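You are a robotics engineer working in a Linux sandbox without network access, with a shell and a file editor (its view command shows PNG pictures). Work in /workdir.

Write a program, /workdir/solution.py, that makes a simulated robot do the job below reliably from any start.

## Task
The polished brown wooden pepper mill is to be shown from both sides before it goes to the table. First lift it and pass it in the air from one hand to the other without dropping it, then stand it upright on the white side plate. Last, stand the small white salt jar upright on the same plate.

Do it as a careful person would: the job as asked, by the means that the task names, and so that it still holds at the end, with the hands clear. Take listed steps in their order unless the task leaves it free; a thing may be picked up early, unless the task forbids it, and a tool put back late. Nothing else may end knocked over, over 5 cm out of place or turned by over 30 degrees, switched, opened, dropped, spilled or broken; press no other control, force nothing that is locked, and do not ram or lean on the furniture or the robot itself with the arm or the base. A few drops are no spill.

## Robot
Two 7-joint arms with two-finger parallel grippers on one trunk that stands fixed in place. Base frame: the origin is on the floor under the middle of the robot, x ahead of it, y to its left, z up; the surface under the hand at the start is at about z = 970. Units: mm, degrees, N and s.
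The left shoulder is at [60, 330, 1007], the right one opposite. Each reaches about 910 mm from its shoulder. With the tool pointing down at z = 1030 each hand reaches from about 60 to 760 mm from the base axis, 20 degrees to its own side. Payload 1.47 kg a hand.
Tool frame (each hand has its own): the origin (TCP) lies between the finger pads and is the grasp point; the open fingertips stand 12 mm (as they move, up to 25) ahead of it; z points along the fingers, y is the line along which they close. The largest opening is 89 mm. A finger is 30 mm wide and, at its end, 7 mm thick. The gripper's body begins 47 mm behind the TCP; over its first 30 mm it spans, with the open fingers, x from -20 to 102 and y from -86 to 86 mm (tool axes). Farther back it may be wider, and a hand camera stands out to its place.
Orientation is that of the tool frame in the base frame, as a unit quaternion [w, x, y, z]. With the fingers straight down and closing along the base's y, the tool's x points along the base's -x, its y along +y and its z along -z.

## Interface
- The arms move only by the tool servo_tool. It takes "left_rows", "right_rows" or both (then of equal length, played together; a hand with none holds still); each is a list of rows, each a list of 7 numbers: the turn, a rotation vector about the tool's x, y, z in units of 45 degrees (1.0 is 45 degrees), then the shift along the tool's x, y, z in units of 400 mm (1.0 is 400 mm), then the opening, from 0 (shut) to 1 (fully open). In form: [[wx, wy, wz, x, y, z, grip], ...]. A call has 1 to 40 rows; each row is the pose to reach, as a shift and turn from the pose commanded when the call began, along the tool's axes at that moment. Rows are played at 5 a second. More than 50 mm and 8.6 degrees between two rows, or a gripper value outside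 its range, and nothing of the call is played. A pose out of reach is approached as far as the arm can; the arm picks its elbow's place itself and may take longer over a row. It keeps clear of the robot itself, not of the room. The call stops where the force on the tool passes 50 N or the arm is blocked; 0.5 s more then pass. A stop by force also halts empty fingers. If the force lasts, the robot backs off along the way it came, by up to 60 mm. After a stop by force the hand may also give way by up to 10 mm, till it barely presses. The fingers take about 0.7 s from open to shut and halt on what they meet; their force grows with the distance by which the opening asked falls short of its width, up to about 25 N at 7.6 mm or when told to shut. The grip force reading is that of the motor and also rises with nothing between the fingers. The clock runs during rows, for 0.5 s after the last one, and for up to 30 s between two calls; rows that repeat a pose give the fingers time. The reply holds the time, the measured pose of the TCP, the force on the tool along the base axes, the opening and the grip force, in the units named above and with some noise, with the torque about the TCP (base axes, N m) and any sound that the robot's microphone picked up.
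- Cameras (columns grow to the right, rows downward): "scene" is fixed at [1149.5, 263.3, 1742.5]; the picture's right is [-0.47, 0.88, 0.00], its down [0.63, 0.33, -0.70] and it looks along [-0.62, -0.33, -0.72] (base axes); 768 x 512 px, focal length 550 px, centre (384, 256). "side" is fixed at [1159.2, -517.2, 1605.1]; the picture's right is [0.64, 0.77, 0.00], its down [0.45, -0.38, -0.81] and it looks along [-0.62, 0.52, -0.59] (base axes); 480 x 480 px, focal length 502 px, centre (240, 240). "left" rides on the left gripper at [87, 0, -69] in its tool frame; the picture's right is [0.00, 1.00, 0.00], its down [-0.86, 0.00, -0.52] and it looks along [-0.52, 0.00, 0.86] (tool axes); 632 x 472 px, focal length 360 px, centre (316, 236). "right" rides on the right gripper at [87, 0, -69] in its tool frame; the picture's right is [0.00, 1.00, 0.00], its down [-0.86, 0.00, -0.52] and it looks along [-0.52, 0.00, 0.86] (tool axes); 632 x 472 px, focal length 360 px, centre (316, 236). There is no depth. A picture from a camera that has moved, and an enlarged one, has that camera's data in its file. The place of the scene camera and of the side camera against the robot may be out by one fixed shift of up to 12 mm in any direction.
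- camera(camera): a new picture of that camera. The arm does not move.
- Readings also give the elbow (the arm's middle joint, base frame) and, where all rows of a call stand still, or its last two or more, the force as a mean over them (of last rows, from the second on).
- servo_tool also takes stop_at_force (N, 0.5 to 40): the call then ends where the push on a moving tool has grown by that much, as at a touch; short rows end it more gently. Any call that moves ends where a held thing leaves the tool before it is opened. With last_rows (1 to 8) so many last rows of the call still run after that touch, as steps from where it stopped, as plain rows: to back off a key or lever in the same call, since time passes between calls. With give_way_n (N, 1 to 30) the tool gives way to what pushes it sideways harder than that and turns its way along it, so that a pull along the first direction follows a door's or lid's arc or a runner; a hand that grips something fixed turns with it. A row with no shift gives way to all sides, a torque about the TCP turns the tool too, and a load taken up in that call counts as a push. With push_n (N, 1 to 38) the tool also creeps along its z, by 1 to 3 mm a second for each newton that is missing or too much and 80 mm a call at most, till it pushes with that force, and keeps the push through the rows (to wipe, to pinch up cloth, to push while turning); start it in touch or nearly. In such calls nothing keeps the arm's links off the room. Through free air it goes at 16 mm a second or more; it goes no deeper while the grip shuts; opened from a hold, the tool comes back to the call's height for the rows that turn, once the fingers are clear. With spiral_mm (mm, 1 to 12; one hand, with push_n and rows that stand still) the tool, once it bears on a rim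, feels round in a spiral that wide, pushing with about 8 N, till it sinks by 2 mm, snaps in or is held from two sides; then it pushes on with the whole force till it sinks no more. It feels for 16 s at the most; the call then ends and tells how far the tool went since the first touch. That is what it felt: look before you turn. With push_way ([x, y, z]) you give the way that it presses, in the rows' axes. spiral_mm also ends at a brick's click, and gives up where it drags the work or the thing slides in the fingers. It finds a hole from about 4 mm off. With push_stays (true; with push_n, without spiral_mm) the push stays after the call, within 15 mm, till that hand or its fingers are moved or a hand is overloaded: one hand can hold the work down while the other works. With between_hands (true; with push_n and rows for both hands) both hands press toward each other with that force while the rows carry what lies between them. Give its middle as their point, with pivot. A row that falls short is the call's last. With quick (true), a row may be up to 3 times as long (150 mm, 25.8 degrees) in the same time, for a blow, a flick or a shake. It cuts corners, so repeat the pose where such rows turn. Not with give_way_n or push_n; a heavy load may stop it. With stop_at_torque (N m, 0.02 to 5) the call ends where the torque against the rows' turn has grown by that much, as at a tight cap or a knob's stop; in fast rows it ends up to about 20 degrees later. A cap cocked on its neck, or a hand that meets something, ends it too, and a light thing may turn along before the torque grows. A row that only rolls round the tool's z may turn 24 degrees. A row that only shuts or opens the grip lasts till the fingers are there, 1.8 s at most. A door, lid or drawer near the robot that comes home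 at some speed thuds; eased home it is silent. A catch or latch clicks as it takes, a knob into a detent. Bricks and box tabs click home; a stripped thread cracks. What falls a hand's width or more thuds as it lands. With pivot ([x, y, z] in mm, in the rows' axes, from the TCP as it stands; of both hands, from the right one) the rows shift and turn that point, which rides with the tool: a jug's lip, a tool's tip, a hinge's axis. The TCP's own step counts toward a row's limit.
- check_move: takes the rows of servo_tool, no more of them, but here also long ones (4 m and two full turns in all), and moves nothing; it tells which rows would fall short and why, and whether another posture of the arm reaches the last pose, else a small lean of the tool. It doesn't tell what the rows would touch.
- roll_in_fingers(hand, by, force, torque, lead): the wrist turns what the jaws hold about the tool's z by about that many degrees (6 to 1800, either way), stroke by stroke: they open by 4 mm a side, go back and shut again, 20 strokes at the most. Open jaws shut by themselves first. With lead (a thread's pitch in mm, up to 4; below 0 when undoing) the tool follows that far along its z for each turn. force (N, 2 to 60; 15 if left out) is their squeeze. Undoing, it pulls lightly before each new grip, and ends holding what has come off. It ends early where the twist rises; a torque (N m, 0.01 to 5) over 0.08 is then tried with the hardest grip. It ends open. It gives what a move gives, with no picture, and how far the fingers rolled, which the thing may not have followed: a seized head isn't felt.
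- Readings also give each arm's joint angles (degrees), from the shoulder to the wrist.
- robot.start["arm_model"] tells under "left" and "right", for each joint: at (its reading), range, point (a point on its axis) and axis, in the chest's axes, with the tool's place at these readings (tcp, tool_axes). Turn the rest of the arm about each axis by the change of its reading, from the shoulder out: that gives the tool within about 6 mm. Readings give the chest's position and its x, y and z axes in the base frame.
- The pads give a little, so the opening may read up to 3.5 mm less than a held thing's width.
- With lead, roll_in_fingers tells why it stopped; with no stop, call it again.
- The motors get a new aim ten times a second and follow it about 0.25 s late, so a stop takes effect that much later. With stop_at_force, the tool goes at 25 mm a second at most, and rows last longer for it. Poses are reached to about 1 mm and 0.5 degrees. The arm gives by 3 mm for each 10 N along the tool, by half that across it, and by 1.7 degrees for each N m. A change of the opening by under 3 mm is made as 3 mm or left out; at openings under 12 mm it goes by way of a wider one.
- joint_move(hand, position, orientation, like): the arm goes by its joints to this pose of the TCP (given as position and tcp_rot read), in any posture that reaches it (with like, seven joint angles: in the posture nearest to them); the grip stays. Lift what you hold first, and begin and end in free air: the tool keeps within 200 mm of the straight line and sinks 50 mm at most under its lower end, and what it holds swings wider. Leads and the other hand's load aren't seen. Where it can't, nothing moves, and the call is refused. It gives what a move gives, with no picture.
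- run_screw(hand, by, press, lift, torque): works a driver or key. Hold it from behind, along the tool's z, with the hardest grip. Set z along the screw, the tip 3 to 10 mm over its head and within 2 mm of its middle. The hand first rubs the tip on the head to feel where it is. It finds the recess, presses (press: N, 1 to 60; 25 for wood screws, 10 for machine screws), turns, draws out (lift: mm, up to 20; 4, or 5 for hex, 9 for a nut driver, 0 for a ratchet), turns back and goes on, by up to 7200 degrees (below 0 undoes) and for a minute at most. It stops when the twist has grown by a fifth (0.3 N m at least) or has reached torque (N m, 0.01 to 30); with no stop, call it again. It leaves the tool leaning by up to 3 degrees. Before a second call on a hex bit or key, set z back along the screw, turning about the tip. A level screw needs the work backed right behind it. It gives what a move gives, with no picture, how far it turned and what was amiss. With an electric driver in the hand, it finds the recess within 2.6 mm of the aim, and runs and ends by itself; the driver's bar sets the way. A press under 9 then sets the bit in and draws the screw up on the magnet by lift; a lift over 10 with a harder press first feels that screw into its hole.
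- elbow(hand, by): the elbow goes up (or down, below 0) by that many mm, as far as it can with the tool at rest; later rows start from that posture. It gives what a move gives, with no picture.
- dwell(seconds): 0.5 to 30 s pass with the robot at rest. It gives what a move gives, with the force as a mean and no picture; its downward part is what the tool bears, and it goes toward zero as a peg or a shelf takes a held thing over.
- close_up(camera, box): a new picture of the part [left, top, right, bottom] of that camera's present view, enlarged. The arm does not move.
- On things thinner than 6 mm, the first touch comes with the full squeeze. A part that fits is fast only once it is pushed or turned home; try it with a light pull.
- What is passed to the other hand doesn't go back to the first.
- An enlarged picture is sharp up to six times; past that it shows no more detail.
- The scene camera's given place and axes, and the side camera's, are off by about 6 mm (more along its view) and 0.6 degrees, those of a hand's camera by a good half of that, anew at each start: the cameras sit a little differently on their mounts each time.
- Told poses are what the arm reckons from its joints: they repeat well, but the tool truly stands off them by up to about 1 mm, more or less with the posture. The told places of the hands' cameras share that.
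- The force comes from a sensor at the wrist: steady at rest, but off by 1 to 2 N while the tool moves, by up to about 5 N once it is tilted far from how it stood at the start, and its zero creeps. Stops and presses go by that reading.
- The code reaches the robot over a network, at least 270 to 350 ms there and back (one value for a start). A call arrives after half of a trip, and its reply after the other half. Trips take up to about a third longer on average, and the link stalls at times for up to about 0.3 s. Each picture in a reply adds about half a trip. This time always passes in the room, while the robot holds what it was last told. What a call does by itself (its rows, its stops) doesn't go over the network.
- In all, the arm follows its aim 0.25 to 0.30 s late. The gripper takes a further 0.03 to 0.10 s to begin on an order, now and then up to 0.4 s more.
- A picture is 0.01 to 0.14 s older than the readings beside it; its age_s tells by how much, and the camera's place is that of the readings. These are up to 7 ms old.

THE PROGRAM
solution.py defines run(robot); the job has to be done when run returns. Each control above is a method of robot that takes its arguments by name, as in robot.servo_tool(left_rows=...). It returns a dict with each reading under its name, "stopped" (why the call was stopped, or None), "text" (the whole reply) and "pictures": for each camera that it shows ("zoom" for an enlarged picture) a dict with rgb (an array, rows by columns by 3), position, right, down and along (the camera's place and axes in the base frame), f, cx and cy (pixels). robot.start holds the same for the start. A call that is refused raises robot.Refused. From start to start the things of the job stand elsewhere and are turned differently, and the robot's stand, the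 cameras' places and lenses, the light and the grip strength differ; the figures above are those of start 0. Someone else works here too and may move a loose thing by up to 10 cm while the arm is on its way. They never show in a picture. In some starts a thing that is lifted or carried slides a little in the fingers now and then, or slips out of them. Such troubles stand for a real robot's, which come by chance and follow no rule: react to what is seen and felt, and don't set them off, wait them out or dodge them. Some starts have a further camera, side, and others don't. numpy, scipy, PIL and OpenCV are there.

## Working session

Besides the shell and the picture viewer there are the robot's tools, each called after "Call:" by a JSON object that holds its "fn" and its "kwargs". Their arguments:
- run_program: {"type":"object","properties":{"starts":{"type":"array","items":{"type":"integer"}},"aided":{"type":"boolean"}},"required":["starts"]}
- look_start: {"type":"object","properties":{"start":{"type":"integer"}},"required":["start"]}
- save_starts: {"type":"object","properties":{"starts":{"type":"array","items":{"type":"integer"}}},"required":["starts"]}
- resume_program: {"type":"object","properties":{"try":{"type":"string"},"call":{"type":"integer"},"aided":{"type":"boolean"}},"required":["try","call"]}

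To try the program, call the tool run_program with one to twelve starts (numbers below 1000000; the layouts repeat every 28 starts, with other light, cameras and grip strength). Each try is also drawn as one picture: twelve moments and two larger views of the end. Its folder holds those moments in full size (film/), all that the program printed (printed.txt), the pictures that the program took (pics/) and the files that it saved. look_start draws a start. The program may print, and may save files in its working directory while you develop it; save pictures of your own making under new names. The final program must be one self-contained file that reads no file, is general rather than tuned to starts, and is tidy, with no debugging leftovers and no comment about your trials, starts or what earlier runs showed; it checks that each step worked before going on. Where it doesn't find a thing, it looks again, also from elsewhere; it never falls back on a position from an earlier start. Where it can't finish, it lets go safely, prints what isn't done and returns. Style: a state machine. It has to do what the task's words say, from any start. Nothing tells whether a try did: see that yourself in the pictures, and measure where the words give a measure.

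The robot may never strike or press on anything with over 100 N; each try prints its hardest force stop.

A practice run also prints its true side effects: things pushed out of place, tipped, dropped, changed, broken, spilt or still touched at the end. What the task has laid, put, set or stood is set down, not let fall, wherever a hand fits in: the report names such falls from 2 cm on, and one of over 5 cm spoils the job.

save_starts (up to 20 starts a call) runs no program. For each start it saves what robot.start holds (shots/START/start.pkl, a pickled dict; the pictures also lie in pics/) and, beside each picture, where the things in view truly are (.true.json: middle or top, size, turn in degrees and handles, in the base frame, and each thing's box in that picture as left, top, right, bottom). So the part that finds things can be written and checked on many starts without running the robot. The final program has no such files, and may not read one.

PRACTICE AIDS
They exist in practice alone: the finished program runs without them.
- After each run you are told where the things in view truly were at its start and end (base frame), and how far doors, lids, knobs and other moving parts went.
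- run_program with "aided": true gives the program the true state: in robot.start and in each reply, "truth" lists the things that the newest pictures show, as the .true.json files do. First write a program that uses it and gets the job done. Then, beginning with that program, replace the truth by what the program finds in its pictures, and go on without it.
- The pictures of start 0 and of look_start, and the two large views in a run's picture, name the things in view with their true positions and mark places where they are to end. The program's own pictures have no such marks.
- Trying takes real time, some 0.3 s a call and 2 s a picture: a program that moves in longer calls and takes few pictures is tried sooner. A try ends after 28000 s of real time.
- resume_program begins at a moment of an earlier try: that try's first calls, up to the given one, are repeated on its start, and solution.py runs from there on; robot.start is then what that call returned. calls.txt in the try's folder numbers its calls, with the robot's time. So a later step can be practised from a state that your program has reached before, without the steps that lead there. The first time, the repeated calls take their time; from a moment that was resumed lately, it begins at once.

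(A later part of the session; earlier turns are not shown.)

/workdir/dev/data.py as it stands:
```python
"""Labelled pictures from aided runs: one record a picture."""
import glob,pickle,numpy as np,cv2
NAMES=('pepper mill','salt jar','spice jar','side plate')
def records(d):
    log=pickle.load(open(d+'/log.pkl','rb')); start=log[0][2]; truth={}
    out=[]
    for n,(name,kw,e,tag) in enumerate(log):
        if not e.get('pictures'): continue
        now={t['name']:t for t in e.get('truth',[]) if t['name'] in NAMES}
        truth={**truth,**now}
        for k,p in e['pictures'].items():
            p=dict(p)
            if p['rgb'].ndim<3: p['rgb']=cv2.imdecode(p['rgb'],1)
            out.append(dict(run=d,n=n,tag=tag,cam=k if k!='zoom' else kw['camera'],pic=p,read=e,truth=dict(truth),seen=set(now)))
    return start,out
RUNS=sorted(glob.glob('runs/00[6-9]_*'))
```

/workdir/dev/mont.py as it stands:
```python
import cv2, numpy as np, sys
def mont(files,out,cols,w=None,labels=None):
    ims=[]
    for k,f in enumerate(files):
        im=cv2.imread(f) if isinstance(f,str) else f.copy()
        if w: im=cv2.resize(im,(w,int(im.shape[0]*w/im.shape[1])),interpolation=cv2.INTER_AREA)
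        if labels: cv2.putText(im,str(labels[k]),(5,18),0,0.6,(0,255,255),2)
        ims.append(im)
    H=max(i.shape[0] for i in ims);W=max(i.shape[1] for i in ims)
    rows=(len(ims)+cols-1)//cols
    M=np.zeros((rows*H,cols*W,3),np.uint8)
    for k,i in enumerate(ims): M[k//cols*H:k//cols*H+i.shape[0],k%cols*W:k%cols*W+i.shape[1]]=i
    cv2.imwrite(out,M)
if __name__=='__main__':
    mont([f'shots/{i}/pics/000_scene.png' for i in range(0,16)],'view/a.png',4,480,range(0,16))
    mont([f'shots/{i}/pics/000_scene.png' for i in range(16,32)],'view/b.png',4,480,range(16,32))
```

```bash
cd /workdir && cat src/h_scene.py src/i_job.py
```

```text
@dataclass
class Load:
    shape: Shape
    in_hand: np.ndarray


class Scene:
    """Where the things are, as far as the pictures and the hands tell."""

    GLIMPSED, FOUND, CERTAIN = 0.15, 0.35, 0.7
    EMPTY_OPENING = 8.0

    def __init__(self, rig):
        self.rig = rig
        self.places = {}
        self.errors = {}
        self.loads = {}
        self.seen = set()
        self.views = {}
        self.study(rig.readings["pictures"], thorough=False)

    def held(self):
        return {load.shape: self.rig.tool(side) @ load.in_hand for side, load in self.loads.items()}

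    def obstacles(self, side):
        """The things that one arm has to keep off: all but its own load."""
        own = self.loads[side].shape if side in self.loads else None
        return {shape: pose for shape, pose in {**self.places, **self.held()}.items() if shape is not own}

    def look(self, thorough=False):
        """Looks with every camera and tells whether anything has moved."""
        return self.study(self.rig.pictures(), thorough)

    def study(self, pictures, thorough):
        for name, picture in pictures.items():
            self.views[name] = View(picture, name in SIDES, self.views[name].wood if name in self.views else None)
        self.seen = set()
        moved = False
        for shape in SHAPES:
            sighting = None if shape in self.held() else self.sight(shape, thorough)
            if sighting:
                self.seen.add(shape)
                moved |= self.note(shape, sighting)
        return moved

    def finder(self, shape, without=None):
        things = {**self.places, **self.held()}
        bodies = [self.rig.spheres(side) for side in SIDES]
        bodies += [other.spheres(pose) for other, pose in things.items() if other not in (shape, PLATE)]
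        return Finder(shape, [view.blocked_by(bodies) for name, view in self.views.items() if name != without])

    def sight(self, shape, thorough):
        """Seeks a thing where it was, then standing anywhere and, to be thorough, lying anywhere."""
        finder = self.finder(shape)
        again, elsewhere = None, []
        if shape in self.places:
            again = self.sight_near(finder, self.places[shape])
            stayed = level_distance(origin_of(again.pose), origin_of(self.places[shape])) < 25
            if stayed and again.evidence > (self.CERTAIN if thorough else self.FOUND):
                return again
        for lying in (False, True) if thorough and shape in (MILL, SALT) else (False,):
            if all(sighting.evidence < self.CERTAIN for sighting in elsewhere):
                elsewhere += [self.sight_near(finder, pose) for pose in finder.likely_places(lying)]
        best = max(elsewhere, key=lambda sighting: sighting.evidence)
        if again and stayed and again.evidence > max(self.GLIMPSED, best.evidence - self.GLIMPSED):
            return again
        return best if best.evidence > self.FOUND else None

    def sight_near(self, finder, pose):
        if not is_upright(pose):
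            return finder.lying_near(pose)
        foot = origin_of(pose).copy()
        foot[2] = TABLE_Z if finder.shape is PLATE else self.ground_under(foot)
        return finder.standing_near(foot)

    def ground_under(self, point):
        away = level_distance(point, origin_of(self.places[PLATE])) if PLATE in self.places else np.inf
        return TABLE_Z + (PLATE.top_at(away) if away < PLATE.radius else 0)

    def note(self, shape, sighting):
        """Merges a sighting with what was known, and tells whether it is news."""
        pose, error = sighting.pose, sighting.error
        old, old_error = self.places.get(shape), self.errors.get(shape)
        news = (old is None or angle_between(axis_of(old), axis_of(pose)) > 10
                or np.linalg.norm(shape.middle(old) - shape.middle(pose)) > 3 * np.hypot(error, old_error))
        if not news:
            mean = (pose * old_error ** 2 + old * error ** 2) / (old_error ** 2 + error ** 2)
            pose, error = thing_pose(origin_of(mean), axis_of(mean)), min(error, old_error)
        self.places[shape], self.errors[shape] = pose, error
        return bool(news)

    def inspect_load(self, side):
        """Finds from the other cameras' last pictures how a load has slid in the fingers."""
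        load, tool = self.loads[side], self.rig.tool(side)
        sighting = self.finder(load.shape, without=side).in_hand(tool, tool @ load.in_hand)
        if sighting.evidence > self.GLIMPSED:
            self.take(side, load.shape, sighting.pose)

    def take(self, side, shape, pose):
        """Notes a thing as held. The jaws centre it between them."""
        in_hand = np.linalg.inv(self.rig.tool(side)) @ pose
        self.loads[side] = Load(shape, thing_pose(origin_of(in_hand) * [1, 0, 1], axis_of(in_hand) * [1, 0, 1]))
        self.places.pop(shape, None)

    def leave(self, side):
        """Notes a load as standing where the hand has it."""
        load = self.loads.pop(side)
        foot = origin_of(self.rig.tool(side) @ load.in_hand)
        self.places[load.shape] = thing_pose([foot[0], foot[1], self.ground_under(foot)])
        self.errors[load.shape] = 4.0

    def drop_lost_loads(self):
        """Forgets the loads that have left the fingers, and gives their shapes."""
        empty = [side for side in self.loads if self.rig.opening(side) < self.EMPTY_OPENING]
        return [self.loads.pop(side).shape for side in empty]

    def stands_on_plate(self, shape):
        return (shape in self.places and PLATE in self.places and is_upright(self.places[shape])
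                and level_distance(origin_of(self.places[shape]), origin_of(self.places[PLATE])) + shape.radius < 84)


# ---------------------------------------------------------------------------------------------
# The job
# ---------------------------------------------------------------------------------------------

FAST, STEADY, SLOW, WARY, CREEPING = 42.0, 28.0, 16.0, 5.0, 1.6  # mm a row
STAND_OFF = 85.0
HOVER_Z = TABLE_Z + 250
CARRY_Z = TABLE_Z + 135
SPOT_RADIUS = 37.0
AZIMUTHS = np.arange(-75, 76, 15)
SPREADS = np.array([150.0, 165.0, 180.0])


@dataclass(frozen=True)
class Grip:
    """How far above its foot a thing is taken, how steeply, and how far short of its axis."""

    height: float
    pitch: float
    short: float
    cost: float = 0.0

    def pose(self, thing, direction):
        axis = axis_of(thing)
        square = unit(direction - (direction @ axis)[..., None] * axis)
        return backed(tool_pose(origin_of(thing) + self.height * axis, square, self.pitch, axis), self.short)

    def in_hand(self):
        return np.linalg.inv(self.pose(np.eye(4), heading(0.0)))


MILL_HEAD, MILL_BODY = Grip(142, 35, 3, 0.3), Grip(78, 18, 3, 4.0)
STANDING_GRIPS = {MILL: (Grip(142, 45, 3), Grip(142, 55, 3, 0.3), MILL_HEAD, MILL_BODY),
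                  SALT: (Grip(50, 45, 4), Grip(50, 35, 4, 0.3), Grip(50, 60, 4, 0.5), Grip(50, 20, 4, 3.0))}
LYING_GRIPS = {MILL: (Grip(78, 18, 9),), SALT: (Grip(42, 25, 9),)}


def counterpart(grip):
    """The grip for the second hand on the mill, at the end that the first leaves free."""
    return MILL_BODY if grip.height == MILL_HEAD.height else MILL_HEAD


def holding(feet, azimuths, in_hand):
    """The tool poses, facing these ways, that hold a load upright with its foot at these points."""
    tool = np.linalg.inv(in_hand)
    return make_pose(feet, UP, heading(azimuths - bearing(axis_of(tool)))) @ tool


def at_least(pose, level):
    return raised(pose, np.maximum(level - origin_of(pose)[..., 2], 0))


class Trouble(Exception):
    """A step has not gone as it should."""


class State(Enum):
    SURVEY = auto()
    SEARCH = auto()
    CHOOSE = auto()
    APPROACH = auto()
    GRASP = auto()
    LIFT = auto()
    PRESENT = auto()
    TAKE_OVER = auto()
    LET_GO = auto()
    CARRY = auto()
    SET_DOWN = auto()
    PUT_ASIDE = auto()
    RECOVER = auto()
    GIVE_UP = auto()
    END = auto()


class Job:
    """The state machine. Each state is the method of its name, which returns the next state."""

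    MOST_STEPS = 120
    MOST_TROUBLES = 10

    def __init__(self, robot):
        self.failures = (Trouble, robot.Refused)
        self.rig = Rig(robot)
        self.planner = Planner(self.rig)
        self.scene = Scene(self.rig)
        self.shape = self.hand = self.grip = self.direction = None
        self.salt_hand = self.taken_from = self.landing = None
        self.receiver = None
        self.set_on_plate = set()
        self.reaching = set()
        self.setbacks = []

    def run(self):
        state, steps = State.SURVEY, 0
        while state is not State.END:
            steps += 1
            if steps > self.MOST_STEPS or len(self.setbacks) > self.MOST_TROUBLES:
                state = State.GIVE_UP
            try:
                state = getattr(self, state.name.lower())()
            except self.failures as trouble:
                print(f"Trouble in {state.name}: {trouble}")
                self.setbacks.append((self.shape, self.hand, self.grip))
                state = State.RECOVER
        self.report()

    def report(self):
        undone = [f"standing the {shape.name} on the plate" for shape in self.pending()]
        if not self.receiver:
            undone.insert(0, "passing the pepper mill to the other hand")
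        print(f"Not done: {'; '.join(undone)}." if undone else "Done: the mill is passed and both stand on the plate.")

    # States --------------------------------------------------------------------------------------

    def survey(self):
        """Takes the free hands out of the way and looks the table over."""
        self.park_free_hands()
        self.scene.look(thorough=True)
        return State.SEARCH if self.unseen() else State.CHOOSE

    def search(self):
        """Looks from other places for what was not seen."""
        missing = self.unseen()
        for place, azimuth, pitch in (((480, 170, 1370), 10, 40), ((380, 90, 1400), 20, 70), ((600, 380, 1350), 70, 35)):
            for side in self.free_hands():
                plan = missing and self.plan_to(side, self.lookout(side, place, azimuth, pitch))
                if plan:
                    self.move(side, plan.transit, FAST)
                    self.scene.look(thorough=True)
                    missing -= self.scene.seen
                    self.park_free_hands()
        for shape in missing - {SPICE}:
            print(f"The {shape.name} is nowhere to be seen.")
            self.scene.places.pop(shape, None)
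        return State.GIVE_UP if missing - {SPICE} else State.CHOOSE

    def choose(self):
        """Settles which thing is next, and with which hand and grip."""
        if self.scene.loads:
            return State.LIFT
        if not self.pending():
            return State.END
        self.shape = self.pending()[0]
        self.set_on_plate.discard(self.shape)
        others = {shape: pose for shape, pose in self.scene.places.items() if shape is not self.shape}
        self.salt_hand = self.easiest_hold(SALT, others)[0] if self.shape is MILL else None
        self.hand, self.grip = self.easiest_hold(self.shape, self.scene.places)
        return State.APPROACH

    def approach(self):
        """Brings the hand over the thing and makes sure that it is still there."""
        ways, directions = self.pick_ways(self.hand, self.grip, self.scene.places[self.shape])
        plan = self.plan(self.hand, ways, target=self.shape)
        self.direction = directions[plan.index]
        self.move(self.hand, plan.transit, FAST)
        return State.APPROACH if self.look_for(self.shape) else State.GRASP

    def grasp(self):
        """Moves in by stages, with a look after each, and shuts the fingers."""
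        self.reaching.add(self.hand)
        for stand_off, stride in ((STAND_OFF, STEADY), (0, SLOW)):
            self.move(self.hand, backed(self.grasp_pose(), stand_off), stride)
            if self.look_for(self.shape):
                self.withdraw(self.hand, stand_off=STAND_OFF - stand_off)
                return State.CHOOSE if self.shape in self.scene.places and self.is_other_grip_needed() else State.APPROACH
        self.move(self.hand, self.grasp_pose(), SLOW)
        pose = self.scene.places[self.shape]
        self.shut_on(self.hand, self.grip, pose)
        self.taken_from = self.shape.middle(pose) * [1, 1, 0] + UP * TABLE_Z
        return State.LIFT

    def lift(self):
        self.move(self.hand, at_least(self.rig.tool(self.hand), CARRY_Z + self.grip.height), SLOW)
        return State.PRESENT if self.shape is MILL and not self.receiver else State.CARRY

    def present(self):
        """Holds the mill upright over the table, where the other hand can get at it."""
        taker = OTHER[self.hand]
        mirror = self.rig.arms[taker].mirror
        points = self.table_points()
        feet, azimuths, spreads = combinations(points + UP * (CARRY_Z - TABLE_Z), -mirror * np.arange(45, 121, 15), SPREADS)
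        offered = holding(feet, azimuths, self.scene.loads[self.hand].in_hand)
        taken = holding(feet, azimuths + mirror * spreads, counterpart(self.grip).in_hand())
        bias = self.planner.foresee(taker, np.stack([backed(taken, STAND_OFF), taken], axis=1), self.scene.places)
        bias += (180 - spreads) / 40 + level_distance(feet, points[0]) / 200
        for shape, pose in self.scene.places.items():
            bias += np.exp(-np.maximum(level_distance(feet, origin_of(pose)) - shape.radius, 0) / 50)
        plan = self.plan(self.hand, np.stack([offered, backed(offered, STAND_OFF)], axis=1), bias)
        self.move(self.hand, plan.transit, STEADY)
        self.look_at_load()
        return State.TAKE_OVER

    def take_over(self):
        """Shuts the other hand on the mill while the first still holds it."""
        taker, grip = OTHER[self.hand], counterpart(self.grip)
        directions = heading(bearing(axis_of(self.rig.tool(self.hand))) + self.rig.arms[taker].mirror * SPREADS)
        poses = grip.pose(self.scene.held()[MILL], directions)
        plan = self.plan(taker, np.stack([backed(poses, STAND_OFF), poses], axis=1), (180 - SPREADS) / 40, target=MILL)
        self.move(taker, plan.transit, FAST)
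        self.look_at_load()
        mill = self.scene.held()[MILL]
        pose = grip.pose(mill, directions[plan.index])
        self.reaching.add(taker)
        self.move(taker, [backed(pose, STAND_OFF / 2), pose], SLOW)
        self.shut_on(taker, grip, mill)
        self.receiver, self.hand, self.grip = taker, taker, grip
        return State.LET_GO

    def let_go(self):
        """Opens the first hand, once the second is sure of the mill, and takes it away."""
        giver = OTHER[self.hand]
        self.rig.wait(0.5)
        self.check_loads()
        self.scene.loads.pop(giver)
        self.withdraw(giver, level=TABLE_Z)
        self.park_free_hands()
        return State.CARRY

    def carry(self):
        """Brings the load over its spot on the plate, and looks at both."""
        plan = self.plan_to_set_down(*self.plate_spots(self.shape, self.hand))
        if plan is None:
            self.setbacks.append((self.shape, self.hand, self.grip))
            return State.PUT_ASIDE
        spot = origin_of(plan.way[1] @ self.scene.loads[self.hand].in_hand) - origin_of(self.scene.places[PLATE])
        self.move(self.hand, plan.transit, STEADY)
        moved = self.look_for(PLATE)
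        self.scene.inspect_load(self.hand)
        self.landing = holding(origin_of(self.scene.places[PLATE]) + spot, bearing(axis_of(plan.way[1])),
                               self.scene.loads[self.hand].in_hand)
        swung = np.degrees(np.linalg.norm(turn_between(plan.way[1], self.landing))) > 8
        return State.CARRY if moved or swung else State.SET_DOWN

    def set_down(self):
        """Lowers the load till it stands, and opens the hand if the plate is still under it."""
        self.touch_down(self.hand, self.landing)
        if self.look_for(PLATE) and not self.is_over_plate():
            return State.LIFT
        self.release(self.hand)
        self.set_on_plate.add(self.shape)
        return State.SURVEY

    def put_aside(self):
        """Stands the load on a free part of the table, from where it can be taken anew."""
        feet = np.vstack([self.taken_from, self.table_points()])
        room = np.min([shape.gap(pose, feet, self.shape.radius) for shape, pose in self.scene.places.items()]
                      + [np.full(len(feet), 60.0)], axis=0)
        plan = self.plan_to_set_down(feet, np.where(room > 10, 60 / room.clip(10), np.inf))
        if plan is None:
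            raise Trouble(f"there is no free place for the {self.shape.name}")
        self.move(self.hand, plan.transit, STEADY)
        self.touch_down(self.hand, plan.way[1])
        self.release(self.hand)
        return State.SURVEY

    def recover(self):
        """Lets things come to rest, takes stock of the hands and draws the empty ones back."""
        self.rig.wait(2.0)
        self.scene.drop_lost_loads()
        if len(self.scene.loads) == 2:
            return State.LET_GO
        if self.scene.loads and self.hand not in self.scene.loads:
            self.receiver, self.hand, self.grip = None, OTHER[self.hand], counterpart(self.grip)
        for side in self.free_hands():
            self.withdraw(side)
        return State.SURVEY

    def give_up(self):
        """Sets down what is held, on a free place or else right below, and clears the hands."""
        for step in (self.recover, self.empty_hand, self.empty_hand_here, self.park_free_hands):
            with suppress(*self.failures):
                step()
        return State.END

    # Steps that the states share -----------------------------------------------------------------

    def empty_hand(self):
        if len(self.scene.loads) == 2:
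            self.let_go()
        if self.scene.loads:
            self.lift()
            self.put_aside()

    def empty_hand_here(self):
        for side, load in list(self.scene.loads.items()):
            foot = origin_of(self.rig.tool(side) @ load.in_hand)
            self.touch_down(side, raised(self.rig.tool(side), TABLE_Z - foot[2]))
            self.release(side)

    def move(self, side, path, stride):
        stopped = self.rig.move(side, path, stride)
        self.check_loads()
        if stopped:
            raise Trouble(f"the {side} arm was stopped: {stopped}")

    def check_loads(self):
        for shape in self.scene.drop_lost_loads():
            raise Trouble(f"the {shape.name} has slipped out of the fingers")

    def look_for(self, shape):
        """Makes sure that a thing is in sight, and tells whether anything has moved."""
        moved = self.scene.look()
        self.check_loads()
        if shape not in self.scene.seen:
            raise Trouble(f"the {shape.name} is not where it was")
        return moved

    def look_at_load(self):
        self.scene.look()
        self.check_loads()
        self.scene.inspect_load(self.hand)

    def shut_on(self, side, grip, pose):
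        self.rig.set_grip(side, 0)
        self.check_loads()
        if abs(self.rig.opening(side) - self.shape.width_at(grip.height)) > 7:
            raise Trouble(f"the {side} hand has shut to {self.rig.opening(side):.0f} mm, not on the {self.shape.name}")
        self.scene.take(side, self.shape, pose)

    def touch_down(self, side, landing):
        """Lowers a load till it is felt to stand. A touch well above the ground is tried again."""
        self.move(side, at_least(landing, origin_of(self.rig.tool(side))[2]), SLOW)
        self.rig.move(side, raised(landing, 25), WARY, stop_at_force=6)
        for _ in range(4):
            self.check_loads()
            before = origin_of(self.rig.tool(side))[2]
            touched = self.rig.move(side, raised(landing, -15), CREEPING, stop_at_force=3)
            self.check_loads()
            level = origin_of(self.rig.tool(side))[2]
            if touched and (level - origin_of(landing)[2] < 6 or before - level < 2.5):
                return
        raise Trouble(f"the {self.shape.name} was not felt to touch down")

    def release(self, side):
        self.scene.leave(side)
        self.withdraw(side)

    def withdraw(self, side, stand_off=STAND_OFF, level=HOVER_Z):
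        """Opens a hand and, if it is at a thing, backs it off and raises it."""
        if self.rig.opening(side) < FULL_OPENING - 3:
            self.rig.set_grip(side, 1)
        if self.rig.opening(side) < FULL_OPENING - 15:
            raise Trouble(f"the {side} hand has not opened")
        if side in self.reaching:
            self.reaching.remove(side)
            clear = backed(self.rig.tool(side), stand_off)
            self.move(side, clear, SLOW)
            self.move(side, at_least(clear, level), STEADY)

    def park_free_hands(self):
        for _ in SIDES:
            for side in sorted(self.unparked(), key=lambda side: -origin_of(self.rig.tool(side))[2]):
                plan = self.plan_to(side, self.lookout(side))
                if plan:
                    self.move(side, plan.transit, FAST)
        for side in self.unparked():
            raise Trouble(f"the {side} arm finds no way back")

    # What is known and what can be done ------------------------------------------------------------

    def pending(self):
        return [shape for shape in (MILL, SALT) if not (shape in self.set_on_plate and self.scene.stands_on_plate(shape))]

    def unseen(self):
        known = self.scene.seen | set(self.scene.held()) | ({SPICE} & set(self.scene.places))
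        return set(SHAPES) - known

    def free_hands(self):
        return [side for side in SIDES if side not in self.scene.loads]

    def unparked(self):
        return [side for side in self.free_hands()
                if np.linalg.norm(origin_of(self.rig.tool(side)) - origin_of(self.lookout(side))) > 20]

    def is_over_plate(self):
        foot = origin_of(self.scene.held()[self.shape])
        return level_distance(foot, origin_of(self.scene.places[PLATE])) < SPOT_RADIUS + 12

    def is_other_grip_needed(self):
        return self.grip not in self.grips(self.shape)

    def grips(self, shape):
        return (STANDING_GRIPS if is_upright(self.scene.places[shape]) else LYING_GRIPS)[shape]

    def lookout(self, side, place=(340, 330, 1370), inward=30, pitch=25):
        """A pose above everything, on the hand's own side, from which its camera sees the table."""
        mirror = self.rig.arms[side].mirror
        return tool_pose(np.multiply(place, [1, -mirror, 1]), heading(mirror * float(inward)), float(pitch))

    def outward(self, side, point):
        return bearing(point - self.rig.arms[side].shoulder)

    def grasp_pose(self):
        return self.grip.pose(self.scene.places[self.shape], self.direction)

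    def table_points(self):
        """Points between the things, which are thus on the table; the first is their middle."""
        feet = np.array([self.taken_from] + [origin_of(pose) for pose in self.scene.places.values()])
        feet[:, 2] = TABLE_Z
        middle = feet.mean(axis=0)
        return np.vstack([middle] + [middle + share * (feet - middle) for share in (0.35, 0.7)])

    def plate_spots(self, shape, side):
        """Places for a foot on the plate, with their costs. The mill leaves the near side to the jar."""
        centre = origin_of(self.scene.places[PLATE]) + UP * PLATE.FLOOR_HEIGHT
        mate = SALT if shape is MILL else MILL
        away = centre - mate.middle(self.scene.places[mate]) if mate in self.scene.places else np.full(3, np.inf)
        if np.hypot(*away[:2]) < PLATE.radius:
            turns = np.arange(-30, 31, 15)
            radius = np.clip(2 * SPOT_RADIUS - np.hypot(*away[:2]), 30, SPOT_RADIUS + 8)
            return centre + radius * heading(bearing(away) + turns), (turns / 20) ** 2
        turns = np.arange(-120, 121, 30)
        best = self.outward(self.salt_hand, centre) if shape is MILL else self.outward(side, centre) + 180
        return centre + SPOT_RADIUS * heading(best + turns), (turns / 60) ** 2

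    def pick_ways(self, side, grip, thing):
        """Ways to hover, stand off, grasp and lift, and the direction from which each comes."""
        if is_upright(thing):
            directions = heading(self.outward(side, origin_of(thing)) + AZIMUTHS)
        else:
            directions = np.outer([-0.3, 0, 0.3], np.cross(axis_of(thing), UP)) - UP
        poses = grip.pose(thing, directions)
        before = backed(poses, STAND_OFF)
        return np.stack([at_least(before, HOVER_Z), before, poses, at_least(poses, CARRY_Z + grip.height)], axis=1), directions

    def place_ways(self, side, in_hand, spots, costs):
        """Ways to hover, stand a load on a spot, back off and rise, with the costs of their spots."""
        feet, turns = combinations(spots, AZIMUTHS)
        poses = holding(feet, self.outward(side, feet) + turns, in_hand)
        after = backed(poses, STAND_OFF)
        ways = np.stack([raised(poses, CARRY_Z - feet[:, 2]), poses, after, at_least(after, HOVER_Z)], axis=1)
        return ways, np.repeat(costs, len(AZIMUTHS))

    def easiest_hold(self, shape, things):
        """The hand and grip with which taking a thing and standing it on the plate go best."""
        passing = shape is MILL and not self.receiver
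        others = {other: pose for other, pose in things.items() if other is not shape}
        costs = {}
        for side in [self.receiver] if shape is MILL and self.receiver else SIDES:
            for grip in self.grips(shape):
                placer, last_grip = (OTHER[side], counterpart(grip)) if passing else (side, grip)
                picks = self.pick_ways(side, grip, self.scene.places[shape])[0]
                places, bias = self.place_ways(placer, last_grip.in_hand(), *self.plate_spots(shape, placer))
                costs[side, grip] = (min(self.planner.foresee(side, picks, things, shape).min(), 100)
                                     + min((self.planner.foresee(placer, places, others) + bias).min(), 50)
                                     + grip.cost + 1.5 * self.setbacks.count((shape, side, grip)))
        return min(costs, key=costs.get)

    def plan(self, side, ways, bias=0.0, target=None):
        plan = self.planner.best(side, ways, self.scene.obstacles(side), bias, target, self.scene.loads.get(side))
        if plan is None:
            raise Trouble(f"the {side} arm finds no clear way")
        return plan

    def plan_to(self, side, pose):
        return self.planner.best(side, pose[None, None], self.scene.obstacles(side))

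    def plan_to_set_down(self, spots, costs):
        with suppress(Trouble):
            return self.plan(self.hand, *self.place_ways(self.hand, self.scene.loads[self.hand].in_hand, spots, costs))
        return None


def run(robot):
    Job(robot).run()
```

```bash
cd /workdir && cat dev/spy.py dev/build.py dev/lib.py && cat runs/010_start0/dbg.txt && ls runs/010_start0
```

```text
import pickle as _pickle, builtins as _builtins, time as _time, traceback as _tb
_LOG=[]
def print(*a):
    s=' '.join(str(x) for x in a); _LOG.append(s); _builtins.print(s[:160])
def _note(*a): _LOG.append(' '.join(str(x) for x in a))
class Spy:
    def __init__(s, robot): s.r=robot; s.start=robot.start; s.Refused=robot.Refused; s.log=[('start',{},robot.start,'')]; s.last=dict(robot.start); s.tag=''; s.n=0; s.truth={}; s.hook=None; s.learn(robot.start)
    def learn(s,r):
        for t in r.get('truth',[]): s.truth[t['name']]=t
    def __getattr__(s,name):
        def f(**kw):
            if s.hook: kw=s.hook(name,kw) or kw
            r=getattr(s.r,name)(**kw); s.n+=1; s.last={**s.last,**r}; s.learn(r)
            e=dict(s.last); e['pictures']={k:{**v,'rgb':cv2.imencode('.png',v['rgb'],[cv2.IMWRITE_PNG_COMPRESSION,1])[1]} for k,v in r.get('pictures',{}).items()}
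            s.log.append((name,kw,e,s.tag))
            if name in('servo_tool','dwell'):
                for h in SIDES:
                    if name=='dwell' or h+'_rows' in kw:
                        _note(f"  #{s.n} {name} {h} t={r['time_s']} p={r[h+'_position']} q={[round(v) for v in r[h+'_joint angles']]} F={r[h+'_force']} w={r[h+'_grip_width']} g={r[h+'_grasp_force']} stop={r['stopped']}", [l for l in r['text'].split('\n') if 'sound' in l or 'hear' in l or 'note' in l] or '')
            return r
        return f
_SPY=None; _JOB=None
def _wrap(cls,name,after=None,before=None):
    old=getattr(cls,name)
    def f(self,*a,**k):
        if before: before(self,*a,**k)
        t=_time.process_time(); r=old(self,*a,**k)
        if after: after(self,r,_time.process_time()-t,*a,**k)
        return r
    setattr(cls,name,f)
def _state(nm):
    def b(self): _SPY.tag=nm; _note(f'== {nm} #{_SPY.n} t={_SPY.last["time_s"]}',getattr(self.shape,'name',None),self.hand,self.grip)
    return b
for _s in State:
    if _s is not State.END: _wrap(Job,_s.name.lower(),before=_state(_s.name))
def _vs(sh,pose):
    t=_SPY.truth.get(sh.name)
    return f"truth-diff {np.round(sh.middle(pose)-t['centre']).tolist()} tilt {t['tilt']}" if t else ''
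def _sight(self,r,dt,shape,thorough):
    _note(f'   see {shape.name}:', 'NONE' if r is None else f'{np.round(shape.middle(r.pose)).tolist()} ax {np.round(axis_of(r.pose),2).tolist() if not is_upright(r.pose) else ""} ev {r.evidence:.2f} err {r.error:.1f} '+_vs(shape,r.pose), f'{dt:.1f}s')
_wrap(Scene,'sight',_sight)
_wrap(Scene,'note',lambda self,r,dt,shape,s:r and _note('   NEWS',shape.name))
_wrap(Finder,'in_hand',lambda self,r,dt,tool,e:_note(f'   inhand {self.shape.name} ev {r.evidence:.2f} shift {np.round(self.shape.middle(r.pose)-self.shape.middle(e),1).tolist()} swing {angle_between(axis_of(r.pose),axis_of(e)):.1f} tilt {angle_between(axis_of(r.pose),UP):.1f}',_vs(self.shape,r.pose),f'{dt:.1f}s'))
_wrap(Planner,'best',lambda self,r,dt,side,ways,*a,**k:_note(f'   plan {side} of {len(ways)}:',r and f'cost {r.cost:.1f} az {bearing(axis_of(r.way[0])):.0f} at {np.round(origin_of(r.way[0])).tolist()}',f'{dt:.1f}s'))
_wrap(Job,'easiest_hold',lambda self,r,dt,shape,things:_note('   hold',shape.name,r,f'{dt:.1f}s'))
_SETUP=[]
def run(robot):
    global _SPY,_JOB
    _SPY=Spy(robot)
    try:
        _JOB=Job(_SPY)
        for f in _SETUP: f(_JOB)
        _JOB.run()
    except Exception: print(_tb.format_exc()[-700:]); _note(_tb.format_exc())
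    finally:
        _pickle.dump(_SPY.log,open('log.pkl','wb')); open('dbg.txt','w').write('\n'.join(_LOG))
"""python dev/build.py [harness files...]  -> solution.py"""
import sys
parts=['a_head','c_arm','b_shapes','d_rig','e_plan','f_view','g_find','h_scene','i_job']
text='\n\n\n'.join(open(f'src/{p}.py').read().strip('\n') for p in parts)+'\n'
for h in sys.argv[1:]: text+='\n\n'+open(h).read()
open('solution.py','w').write(text)
import sys; sys.path.insert(0,'dev')
import pickle,glob,time,os
from data import *
from mont import mont
for f in ('a_head','c_arm','b_shapes','f_view','g_find'):
    if os.path.exists(f'src/{f}.py'): exec(open(f'src/{f}.py').read())
def true_pose(t): return thing_pose([*t['centre'][:2],t['foot_top_z'][0]])
def tool_of(rd,s):
    w,x,y,z=rd[s+'_tcp_rot']; a=Rotation.from_quat([x,y,z,w]).as_matrix(); return make_pose(rd[s+'_position'],a[:,2],a[:,0])
def views(d):
    start,R=records(d); arms={s:Arm(start,s) for s in SIDES}; wood={}
    for r in R:
        v=View(r['pic'],r['cam'] in SIDES,wood.get(r['cam'])); wood[r['cam']]=v.wood
        r['robot']=[arms[s].spheres(np.radians(r['read'][s+'_joint angles']),min(89,r['read'][s+'_grip_width'])) for s in SIDES]
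        yield r,v
def blocked(r,v,sh):
    return v.blocked_by(r['robot']+[o.spheres(true_pose(r['truth'][o.name])) for o in (MILL,SALT,SPICE) if o is not sh and o.name in r['truth']])
def draw(v,rgb,shape,pose,col=(0,255,0),S=1):
    for line in shape.lines(pose[None],v.eye):
        px,e,l,w=v.edges(line,3)
        for p,ee,ww in zip(px[0],e[0],w[0]):
            if np.abs(p).max()>4000: continue
            cv2.circle(rgb,tuple(int(x*16) for x in (p+.5)*S-.5),20,((0,255,0) if ee>.4 else (0,255,255)) if ww>0 else (0,0,255),-1,cv2.LINE_AA,4)
pc=lambda a:np.percentile(a,[0,2,10,50,90,98,100]).round(2).tolist() if len(a) else []
   see side plate: [839.0, -118.0, 980.0] ax  ev 2.46 err 3.5 truth-diff [1.0, -0.0, 0.0] tilt 0 0.7s
   NEWS side plate
   see pepper mill: [440.0, 8.0, 1060.0] ax  ev 2.15 err 2.9 truth-diff [-0.0, -1.0, -0.0] tilt 0 0.4s
   NEWS pepper mill
   see spice jar: [749.0, -287.0, 1021.0] ax  ev 1.00 err 4.3  0.2s
   NEWS spice jar
   see salt jar: [702.0, 171.0, 1014.0] ax  ev 0.77 err 4.3 truth-diff [-1.0, 1.0, 1.0] tilt 0 0.6s
   NEWS salt jar
== SURVEY #0 t=0.0 None None None
   plan left of 1: cost 0.7 az -30 at [340.0, 330.0, 1370.0] 0.0s
  #1 servo_tool left t=7.3 p=[340.2, 329.8, 1370.0] q=[-6, -58, -11, 121, 35, 68, -45] F=[-1.2, 2.1, -0.5] w=88.9 g=0.0 stop=None 
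   plan right of 1: cost 0.7 az 30 at [340.0, -330.0, 1370.0] 0.0s
  #2 servo_tool right t=13.0 p=[339.5, -330.1, 1369.5] q=[-1, -59, -12, 122, 31, 65, -42] F=[0.0, 0.7, 0.2] w=88.9 g=0.0 stop=None 
   see side plate: [836.0, -117.0, 980.0] ax  ev 2.62 err 3.6 truth-diff [-2.0, 1.0, 0.0] tilt 0 0.1s
   see pepper mill: [438.0, 10.0, 1060.0] ax  ev 2.06 err 3.2 truth-diff [-2.0, 1.0, -0.0] tilt 0 0.1s
   see spice jar: [748.0, -281.0, 1022.0] ax  ev 1.32 err 3.5  0.0s
   see salt jar: [697.0, 170.0, 1014.0] ax  ev 1.13 err 3.4 truth-diff [-6.0, 0.0, 1.0] tilt 0 0.0s
== CHOOSE #6 t=13.0 None None None
   hold salt jar ('right', Grip(height=50, pitch=35, short=4, cost=0.3)) 0.8s
   hold pepper mill ('left', Grip(height=142, pitch=45, short=3, cost=0.0)) 0.8s
== APPROACH #6 t=13.0 pepper mill left Grip(height=142, pitch=45, short=3, cost=0.0)
   plan left of 11: cost 1.1 az -85 at [434.0, 71.0, 1220.0] 0.1s
  #7 servo_tool left t=20.1 p=[432.9, 70.6, 1219.9] q=[20, -19, -4, 109, 42, 75, -74] F=[-0.6, 1.1, -1.3] w=88.9 g=0.1 stop=None 
   see side plate: [833.0, -114.0, 980.0] ax  ev 2.14 err 3.2 truth-diff [-5.0, 4.0, 0.0] tilt 0 0.0s
   see pepper mill: [439.0, 12.0, 1060.0] ax  ev 1.90 err 2.9 truth-diff [-1.0, 3.0, 0.0] tilt 0 0.0s
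   see spice jar: [748.0, -279.0, 1022.0] ax  ev 1.03 err 4.3  0.0s
   see salt jar: [700.0, 173.0, 1015.0] ax  ev 0.76 err 4.7 truth-diff [-3.0, 3.0, 2.0] tilt 0 0.0s
== GRASP #11 t=20.1 pepper mill left Grip(height=142, pitch=45, short=3, cost=0.0)
  #12 servo_tool left t=24.4 p=[433.1, 72.7, 1174.2] q=[21, -21, -4, 117, 43, 70, -79] F=[-1.0, 0.6, -1.1] w=88.9 g=0.1 stop=None 
   see side plate: [837.0, -114.0, 980.0] ax  ev 1.95 err 4.5 truth-diff [-1.0, 4.0, -0.0] tilt 0 0.0s
   see pepper mill: [438.0, 13.0, 1060.0] ax  ev 1.91 err 2.8 truth-diff [-2.0, 4.0, 0.0] tilt 0 0.0s
   see spice jar: [748.0, -280.0, 1022.0] ax  ev 1.09 err 4.3  0.0s
   see salt jar: [700.0, 173.0, 1015.0] ax  ev 0.73 err 4.7 truth-diff [-3.0, 3.0, 2.0] tilt 0 0.0s
  #17 servo_tool left t=29.4 p=[439.1, 13.3, 1113.8] q=[24, -16, 2, 122, 48, 57, -81] F=[-0.6, 1.1, -1.2] w=88.9 g=0.1 stop=None 
   see side plate: [837.0, -114.0, 980.0] ax  ev 1.95 err 4.5 truth-diff [-1.0, 4.0, -0.0] tilt 0 0.0s
   see pepper mill: [438.0, 13.0, 1060.0] ax  ev 1.48 err 2.8 truth-diff [-2.0, 4.0, 0.0] tilt 0 0.0s
   see spice jar: [748.0, -279.0, 1022.0] ax  ev 1.09 err 4.3 truth-diff [-2.0, 4.0, 2.0] tilt 0 0.0s
   see salt jar: [700.0, 173.0, 1014.0] ax  ev 0.76 err 4.7 truth-diff [-3.0, 3.0, 1.0] tilt 0 0.0s
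  #22 servo_tool left t=33.5 p=[438.1, 14.4, 1114.6] q=[24, -16, 2, 122, 47, 57, -80] F=[-0.5, 1.1, -1.3] w=88.9 g=0.1 stop=None 
  #23 servo_tool left t=35.4 p=[438.3, 14.9, 1115.0] q=[24, -16, 2, 122, 47, 57, -80] F=[-0.2, 1.0, -1.1] w=47.2 g=24.9 stop=None 
== LIFT #23 t=35.4 pepper mill left Grip(height=142, pitch=45, short=3, cost=0.0)
  #24 servo_tool left t=38.6 p=[438.3, 15.5, 1246.6] q=[23, -14, 1, 101, 40, 73, -67] F=[-0.5, 0.9, -3.1] w=47.2 g=24.7 stop=None 
== PRESENT #24 t=38.6 pepper mill left Grip(height=142, pitch=45, short=3, cost=0.0)
   plan left of 162: cost 1.6 az -75 at [510.0, -5.0, 1250.0] 0.4s
  #25 servo_tool left t=41.0 p=[509.9, -5.7, 1250.0] q=[22, -4, 3, 91, 37, 65, -58] F=[-0.9, 1.4, -2.6] w=47.2 g=25.0 stop=None 
   see side plate: [834.0, -114.0, 980.0] ax  ev 2.61 err 3.1 truth-diff [-4.0, 4.0, 0.0] tilt 0 0.1s
   see spice jar: [746.0, -280.0, 1021.0] ax  ev 1.34 err 3.1 truth-diff [-4.0, 3.0, 1.0] tilt 0 0.0s
   see salt jar: [699.0, 173.0, 1014.0] ax  ev 0.66 err 4.7 truth-diff [-4.0, 3.0, 2.0] tilt 0 0.0s
   inhand pepper mill ev 1.52 shift [-0.7, 2.5, -1.4] swing 0.0 tilt 0.2 truth-diff [-2.0, 6.0, -1.0] tilt 0 1.3s
== TAKE_OVER #29 t=41.0 pepper mill left Grip(height=142, pitch=45, short=3, cost=0.0)
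   plan right of 3: cost 3.5 az 105 at [531.0, -87.0, 1209.0] 0.0s
  #30 servo_tool right t=48.5 p=[531.1, -86.6, 1208.3] q=[26, 13, -31, 88, 74, 105, -105] F=[0.5, 0.7, -0.1] w=88.9 g=0.1 stop=None 
   see side plate: [834.0, -116.0, 980.0] ax  ev 1.95 err 3.8 truth-diff [-4.0, 2.0, 0.0] tilt 0 0.0s
   see spice jar: [750.0, -286.0, 1022.0] ax  ev 0.76 err 7.9 truth-diff [0.0, -3.0, 2.0] tilt 0 0.0s
   see salt jar: [697.0, 169.0, 1015.0] ax  ev 0.80 err 3.8 truth-diff [-6.0, -1.0, 2.0] tilt 0 0.0s
   inhand pepper mill ev 1.36 shift [0.3, -1.1, -1.7] swing 0.0 tilt 0.2 truth-diff [-2.0, 6.0, -3.0] tilt 0 1.4s
  #35 servo_tool right t=54.8 p=[510.1, -9.1, 1180.5] q=[33, 9, -25, 96, 75, 93, -106] F=[0.3, 0.7, 0.4] w=88.9 g=0.1 stop=None 
  #36 servo_tool right t=56.8 p=[510.6, -9.3, 1180.4] q=[33, 9, -25, 96, 75, 93, -106] F=[0.2, 0.9, 0.1] w=50.0 g=24.9 stop=None 
== LET_GO #36 t=56.8 pepper mill right Grip(height=78, pitch=18, short=3, cost=4.0)
  #37 dwell left t=58.2 p=[509.7, -5.3, 1249.7] q=[22, -4, 3, 91, 37, 66, -58] F=[-1.1, 0.9, -2.8] w=47.2 g=25.2 stop=None 
  #37 dwell right t=58.2 p=[510.5, -9.3, 1180.4] q=[33, 9, -25, 96, 75, 93, -106] F=[0.7, 0.9, 0.2] w=50.0 g=24.5 stop=None 
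  #38 servo_tool left t=60.1 p=[509.8, -5.4, 1250.2] q=[22, -4, 3, 91, 37, 66, -58] F=[-0.8, 1.0, -0.9] w=88.5 g=0.0 stop=None 
  #39 servo_tool left t=62.7 p=[494.9, 52.8, 1310.1] q=[19, -7, -2, 84, 38, 78, -58] F=[-0.7, 1.2, -1.0] w=88.5 g=0.1 stop=None 
  #40 servo_tool left t=64.3 p=[494.9, 52.8, 1310.1] q=[19, -7, -2, 84, 38, 78, -58] F=[-0.9, 1.2, -0.8] w=88.5 g=0.1 stop=None 
   plan left of 1: cost 0.8 az -30 at [340.0, 330.0, 1370.0] 0.0s
  #41 servo_tool left t=67.6 p=[339.6, 330.1, 1370.4] q=[-3, -58, -12, 121, 33, 66, -43] F=[-0.8, 1.4, -0.4] w=88.5 g=0.0 stop=None 
== CARRY #41 t=67.6 pepper mill right Grip(height=78, pitch=18, short=3, cost=4.0)
   plan right of 99: cost 2.4 az 16 at [868.0, -106.0, 1184.0] 0.5s
  #42 servo_tool right t=72.5 p=[867.9, -106.2, 1185.0] q=[40, 48, -42, 57, 69, 15, -41] F=[-0.2, 0.5, -2.2] w=50.0 g=25.5 stop=None 
   see side plate: [836.0, -120.0, 980.0] ax  ev 1.88 err 4.7 truth-diff [-2.0, -2.0, 0.0] tilt 0 0.0s
   see spice jar: [746.0, -282.0, 1022.0] ax  ev 0.60 err 5.3 truth-diff [-4.0, 1.0, 2.0] tilt 0 0.0s
   see salt jar: [696.0, 168.0, 1014.0] ax  ev 0.52 err 4.6 truth-diff [-7.0, -2.0, 1.0] tilt 0 0.0s
   inhand pepper mill ev 1.05 shift [-3.5, -1.0, 1.8] swing 0.0 tilt 0.3 truth-diff [2.0, 1.0, -2.0] tilt 0 1.4s
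== SET_DOWN #46 t=72.5 pepper mill right Grip(height=78, pitch=18, short=3, cost=4.0)
  #47 servo_tool right t=77.7 p=[871.0, -106.8, 1185.4] q=[40, 49, -43, 56, 68, 16, -39] F=[0.1, 0.4, -2.1] w=50.0 g=24.3 stop=None 
  #48 servo_tool right t=83.6 p=[870.7, -107.2, 1078.7] q=[36, 50, -28, 61, 90, 5, -70] F=[0.0, 0.6, -1.9] w=50.0 g=24.5 stop=None 
  #49 servo_tool right t=88.7 p=[871.2, -107.0, 1052.0] q=[34, 52, -24, 59, 99, 3, -81] F=[0.0, 0.3, 0.4] w=50.0 g=24.6 stop=stopped in row 21 (right hand): the force on the tool changed by as much as was asked; the commanded pose now lies on the row's line, as far along as the tool got 
   see side plate: [837.0, -119.0, 980.0] ax  ev 1.82 err 4.7 truth-diff [-1.0, -1.0, 0.0] tilt 0 0.0s
   see spice jar: [748.0, -285.0, 1022.0] ax  ev 0.77 err 7.9 truth-diff [-2.0, -2.0, 2.0] tilt 0 0.0s
   see salt jar: [695.0, 169.0, 1014.0] ax  ev 0.75 err 4.3 truth-diff [-8.0, -1.0, 1.0] tilt 0 0.0s
  #54 servo_tool right t=93.0 p=[871.2, -106.9, 1052.0] q=[34, 52, -24, 59, 99, 3, -81] F=[-0.2, 0.1, 0.1] w=88.9 g=0.1 stop=None 
  #55 servo_tool right t=95.6 p=[793.4, -128.2, 1077.5] q=[44, 33, -31, 81, 129, 5, -113] F=[-0.5, 0.8, 0.1] w=88.9 g=0.0 stop=None 
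  #56 servo_tool right t=98.2 p=[792.4, -129.1, 1219.9] q=[48, 26, -36, 82, 60, 6, -46] F=[-0.8, 0.7, -0.2] w=88.9 g=0.0 stop=None 
== SURVEY #56 t=98.2 pepper mill right Grip(height=78, pitch=18, short=3, cost=4.0)
   plan right of 1: cost 0.8 az 30 at [340.0, -330.0, 1370.0] 0.0s
  #57 servo_tool right t=102.4 p=[340.1, -330.7, 1369.6] q=[17, -63, -16, 123, 14, 60, -29] F=[0.0, 0.5, 0.2] w=88.9 g=0.0 stop=None 
   see side plate: [836.0, -117.0, 980.0] ax  ev 2.57 err 3.6 truth-diff [-2.0, 1.0, -0.0] tilt 0 0.0s
   see pepper mill: [867.0, -105.0, 1066.0] ax  ev 1.79 err 3.6 truth-diff [-2.0, 3.0, -0.0] tilt 0 0.0s
   see spice jar: [747.0, -282.0, 1022.0] ax  ev 1.38 err 3.5 truth-diff [-3.0, 1.0, 2.0] tilt 0 0.0s
   see salt jar: [695.0, 171.0, 1014.0] ax  ev 1.13 err 3.4 truth-diff [-8.0, 1.0, 2.0] tilt 0 0.0s
== CHOOSE #61 t=102.4 pepper mill right Grip(height=78, pitch=18, short=3, cost=4.0)
   hold salt jar ('right', Grip(height=50, pitch=35, short=4, cost=0.3)) 0.4s
== APPROACH #61 t=102.4 salt jar right Grip(height=50, pitch=35, short=4, cost=0.3)
   plan right of 11: cost 1.6 az 38 at [639.0, 125.0, 1220.0] 0.1s
  #62 servo_tool right t=109.7 p=[638.6, 126.2, 1221.3] q=[29, 18, 11, 79, -7, 28, 4] F=[-0.3, 0.8, -0.2] w=88.9 g=0.1 stop=None 
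   see side plate: [835.0, -118.0, 980.0] ax  ev 1.58 err 4.7 truth-diff [-3.0, 0.0, 0.0] tilt 0 0.1s
   see pepper mill: [868.0, -109.0, 1066.0] ax  ev 0.92 err 7.6 truth-diff [-1.0, -1.0, 0.0] tilt 0 0.0s
   see spice jar: [748.0, -286.0, 1022.0] ax  ev 0.83 err 7.9 truth-diff [-2.0, -3.0, 2.0] tilt 0 0.0s
   see salt jar: [700.0, 172.0, 1015.0] ax  ev 1.20 err 2.9 truth-diff [-3.0, 2.0, 2.0] tilt 0 0.0s
== GRASP #66 t=109.7 salt jar right Grip(height=50, pitch=35, short=4, cost=0.3)
  #67 servo_tool right t=115.7 p=[640.2, 126.0, 1071.3] q=[31, 22, 7, 99, -11, 4, 8] F=[0.0, 0.4, 0.0] w=88.9 g=0.0 stop=None 
   see side plate: [837.0, -120.0, 980.0] ax  ev 1.52 err 4.7 truth-diff [-1.0, -2.0, -0.0] tilt 0 0.0s
   see pepper mill: [866.0, -107.0, 1066.0] ax  ev 1.38 err 4.7 truth-diff [-3.0, 1.0, 0.0] tilt 0 0.0s
   see spice jar: [747.0, -286.0, 1021.0] ax  ev 1.20 err 4.9 truth-diff [-3.0, -3.0, 1.0] tilt 0 0.0s
   see salt jar: [697.0, 171.0, 1014.0] ax  ev 1.17 err 2.7 truth-diff [-6.0, 1.0, 1.0] tilt 0 0.0s
  #72 servo_tool right t=121.5 p=[695.7, 168.3, 1021.0] q=[34, 39, 4, 80, -12, 6, 9] F=[-0.3, 0.3, -0.1] w=88.9 g=0.0 stop=None 
   see side plate: [836.0, -120.0, 980.0] ax  ev 1.84 err 4.7 truth-diff [-2.0, -2.0, 0.0] tilt 0 0.0s
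   see pepper mill: [866.0, -107.0, 1066.0] ax  ev 1.41 err 4.7 truth-diff [-3.0, 1.0, -0.0] tilt 0 0.0s
   see spice jar: [748.0, -287.0, 1021.0] ax  ev 1.03 err 4.9 truth-diff [-2.0, -4.0, 1.0] tilt 0 0.0s
   see salt jar: [700.0, 173.0, 1015.0] ax  ev 1.00 err 2.7 truth-diff [-3.0, 3.0, 2.0] tilt 0 0.0s
  #77 servo_tool right t=125.5 p=[696.1, 170.5, 1022.8] q=[33, 40, 5, 79, -11, 6, 8] F=[0.1, 0.2, 0.1] w=88.9 g=0.0 stop=None 
  #78 servo_tool right t=127.4 p=[696.3, 170.0, 1023.2] q=[33, 40, 5, 79, -11, 6, 8] F=[0.2, 0.5, 1.8] w=46.5 g=25.3 stop=None 
== LIFT #78 t=127.4 salt jar right Grip(height=50, pitch=35, short=4, cost=0.3)
  #79 servo_tool right t=130.5 p=[695.9, 170.1, 1153.6] q=[32, 36, 9, 64, -9, 26, 5] F=[0.0, 0.4, -2.0] w=46.5 g=24.6 stop=None 
== CARRY #79 t=130.5 salt jar right Grip(height=50, pitch=35, short=4, cost=0.3)
   plan right of 55: cost 4.2 az 15 at [795.0, -135.0, 1158.0] 0.3s
  #80 servo_tool right t=135.2 p=[794.3, -133.9, 1158.6] q=[13, 23, 3, 83, -3, 19, 2] F=[-0.6, 0.7, -2.0] w=46.5 g=24.7 stop=None 
   see side plate: [836.0, -120.0, 980.0] ax  ev 1.80 err 4.7 truth-diff [-2.0, -2.0, -0.0] tilt 0 0.1s
   see pepper mill: [869.0, -104.0, 1066.0] ax  ev 1.73 err 2.9 truth-diff [-0.0, 4.0, 0.0] tilt 0 0.0s
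   see spice jar: [747.0, -287.0, 1022.0] ax  ev 1.06 err 4.9 truth-diff [-3.0, -4.0, 2.0] tilt 0 0.0s
   inhand salt jar ev 0.64 shift [-0.3, -0.1, -0.5] swing 0.0 tilt 0.1 truth-diff [-2.0, 1.0, 0.0] tilt 0 1.7s
== SET_DOWN #84 t=135.2 salt jar right Grip(height=50, pitch=35, short=4, cost=0.3)
  #85 servo_tool right t=141.1 p=[794.6, -136.0, 1158.6] q=[12, 23, 3, 83, -3, 19, 2] F=[-0.3, 0.1, -1.9] w=46.5 g=24.7 stop=None 
  #86 servo_tool right t=146.7 p=[796.1, -134.6, 1055.1] q=[13, 28, 2, 93, -4, 4, 3] F=[-0.3, 0.3, -1.7] w=46.5 g=24.9 stop=None 
  #87 servo_tool right t=151.8 p=[795.1, -135.1, 1029.4] q=[14, 29, 1, 95, -4, 1, 3] F=[0.6, 0.3, 0.0] w=46.5 g=24.8 stop=stopped in row 21 (right hand): the force on the tool changed by as much as was asked; the commanded pose now lies on the row's line, as far along as the tool got 
   see side plate: [836.0, -116.0, 980.0] ax  ev 2.27 err 2.8 truth-diff [-2.0, 2.0, -0.0] tilt 0 0.0s
   see pepper mill: [865.0, -108.0, 1066.0] ax  ev 1.33 err 4.7 truth-diff [-4.0, -0.0, 0.0] tilt 0 0.0s
   see spice jar: [747.0, -285.0, 1022.0] ax  ev 0.76 err 7.9 truth-diff [-3.0, -2.0, 2.0] tilt 0 0.0s
  #92 servo_tool right t=156.2 p=[795.2, -135.1, 1029.4] q=[13, 29, 1, 95, -4, 1, 3] F=[-0.2, 0.5, -0.2] w=88.9 g=0.0 stop=None 
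  #93 servo_tool right t=158.8 p=[727.9, -152.6, 1077.8] q=[12, 13, 2, 110, -3, 2, 3] F=[0.6, 0.1, 0.1] w=88.9 g=0.1 stop=None 
  #94 servo_tool right t=161.3 p=[728.1, -152.5, 1220.2] q=[11, 8, 4, 93, -1, 24, 1] F=[0.0, 0.0, -0.1] w=88.9 g=0.0 stop=None 
== SURVEY #94 t=161.3 salt jar right Grip(height=50, pitch=35, short=4, cost=0.3)
   plan right of 1: cost 0.6 az 30 at [340.0, -330.0, 1370.0] 0.0s
  #95 servo_tool right t=164.9 p=[340.0, -329.5, 1371.0] q=[13, -62, -15, 122, 18, 61, -31] F=[-0.3, 0.4, -0.2] w=88.9 g=0.0 stop=None 
   see side plate: [836.0, -117.0, 980.0] ax  ev 2.46 err 3.6 truth-diff [-2.0, 1.0, 0.0] tilt 0 0.1s
   see pepper mill: [868.0, -105.0, 1066.0] ax  ev 1.78 err 3.6 truth-diff [-1.0, 3.0, -0.0] tilt 0 0.0s
   see spice jar: [747.0, -281.0, 1021.0] ax  ev 1.35 err 3.5 truth-diff [-3.0, 2.0, 1.0] tilt 0 0.0s
   see salt jar: [795.0, -133.0, 1021.0] ax  ev 0.75 err 3.5 truth-diff [-5.0, 1.0, 2.0] tilt 0 0.7s
== CHOOSE #99 t=164.9 salt jar right Grip(height=50, pitch=35, short=4, cost=0.3)
Done: the mill is passed and both stand on the plate.calls.txt
dbg.txt
film
film.png
log.pkl
pics
printed.txt
solution.py
```

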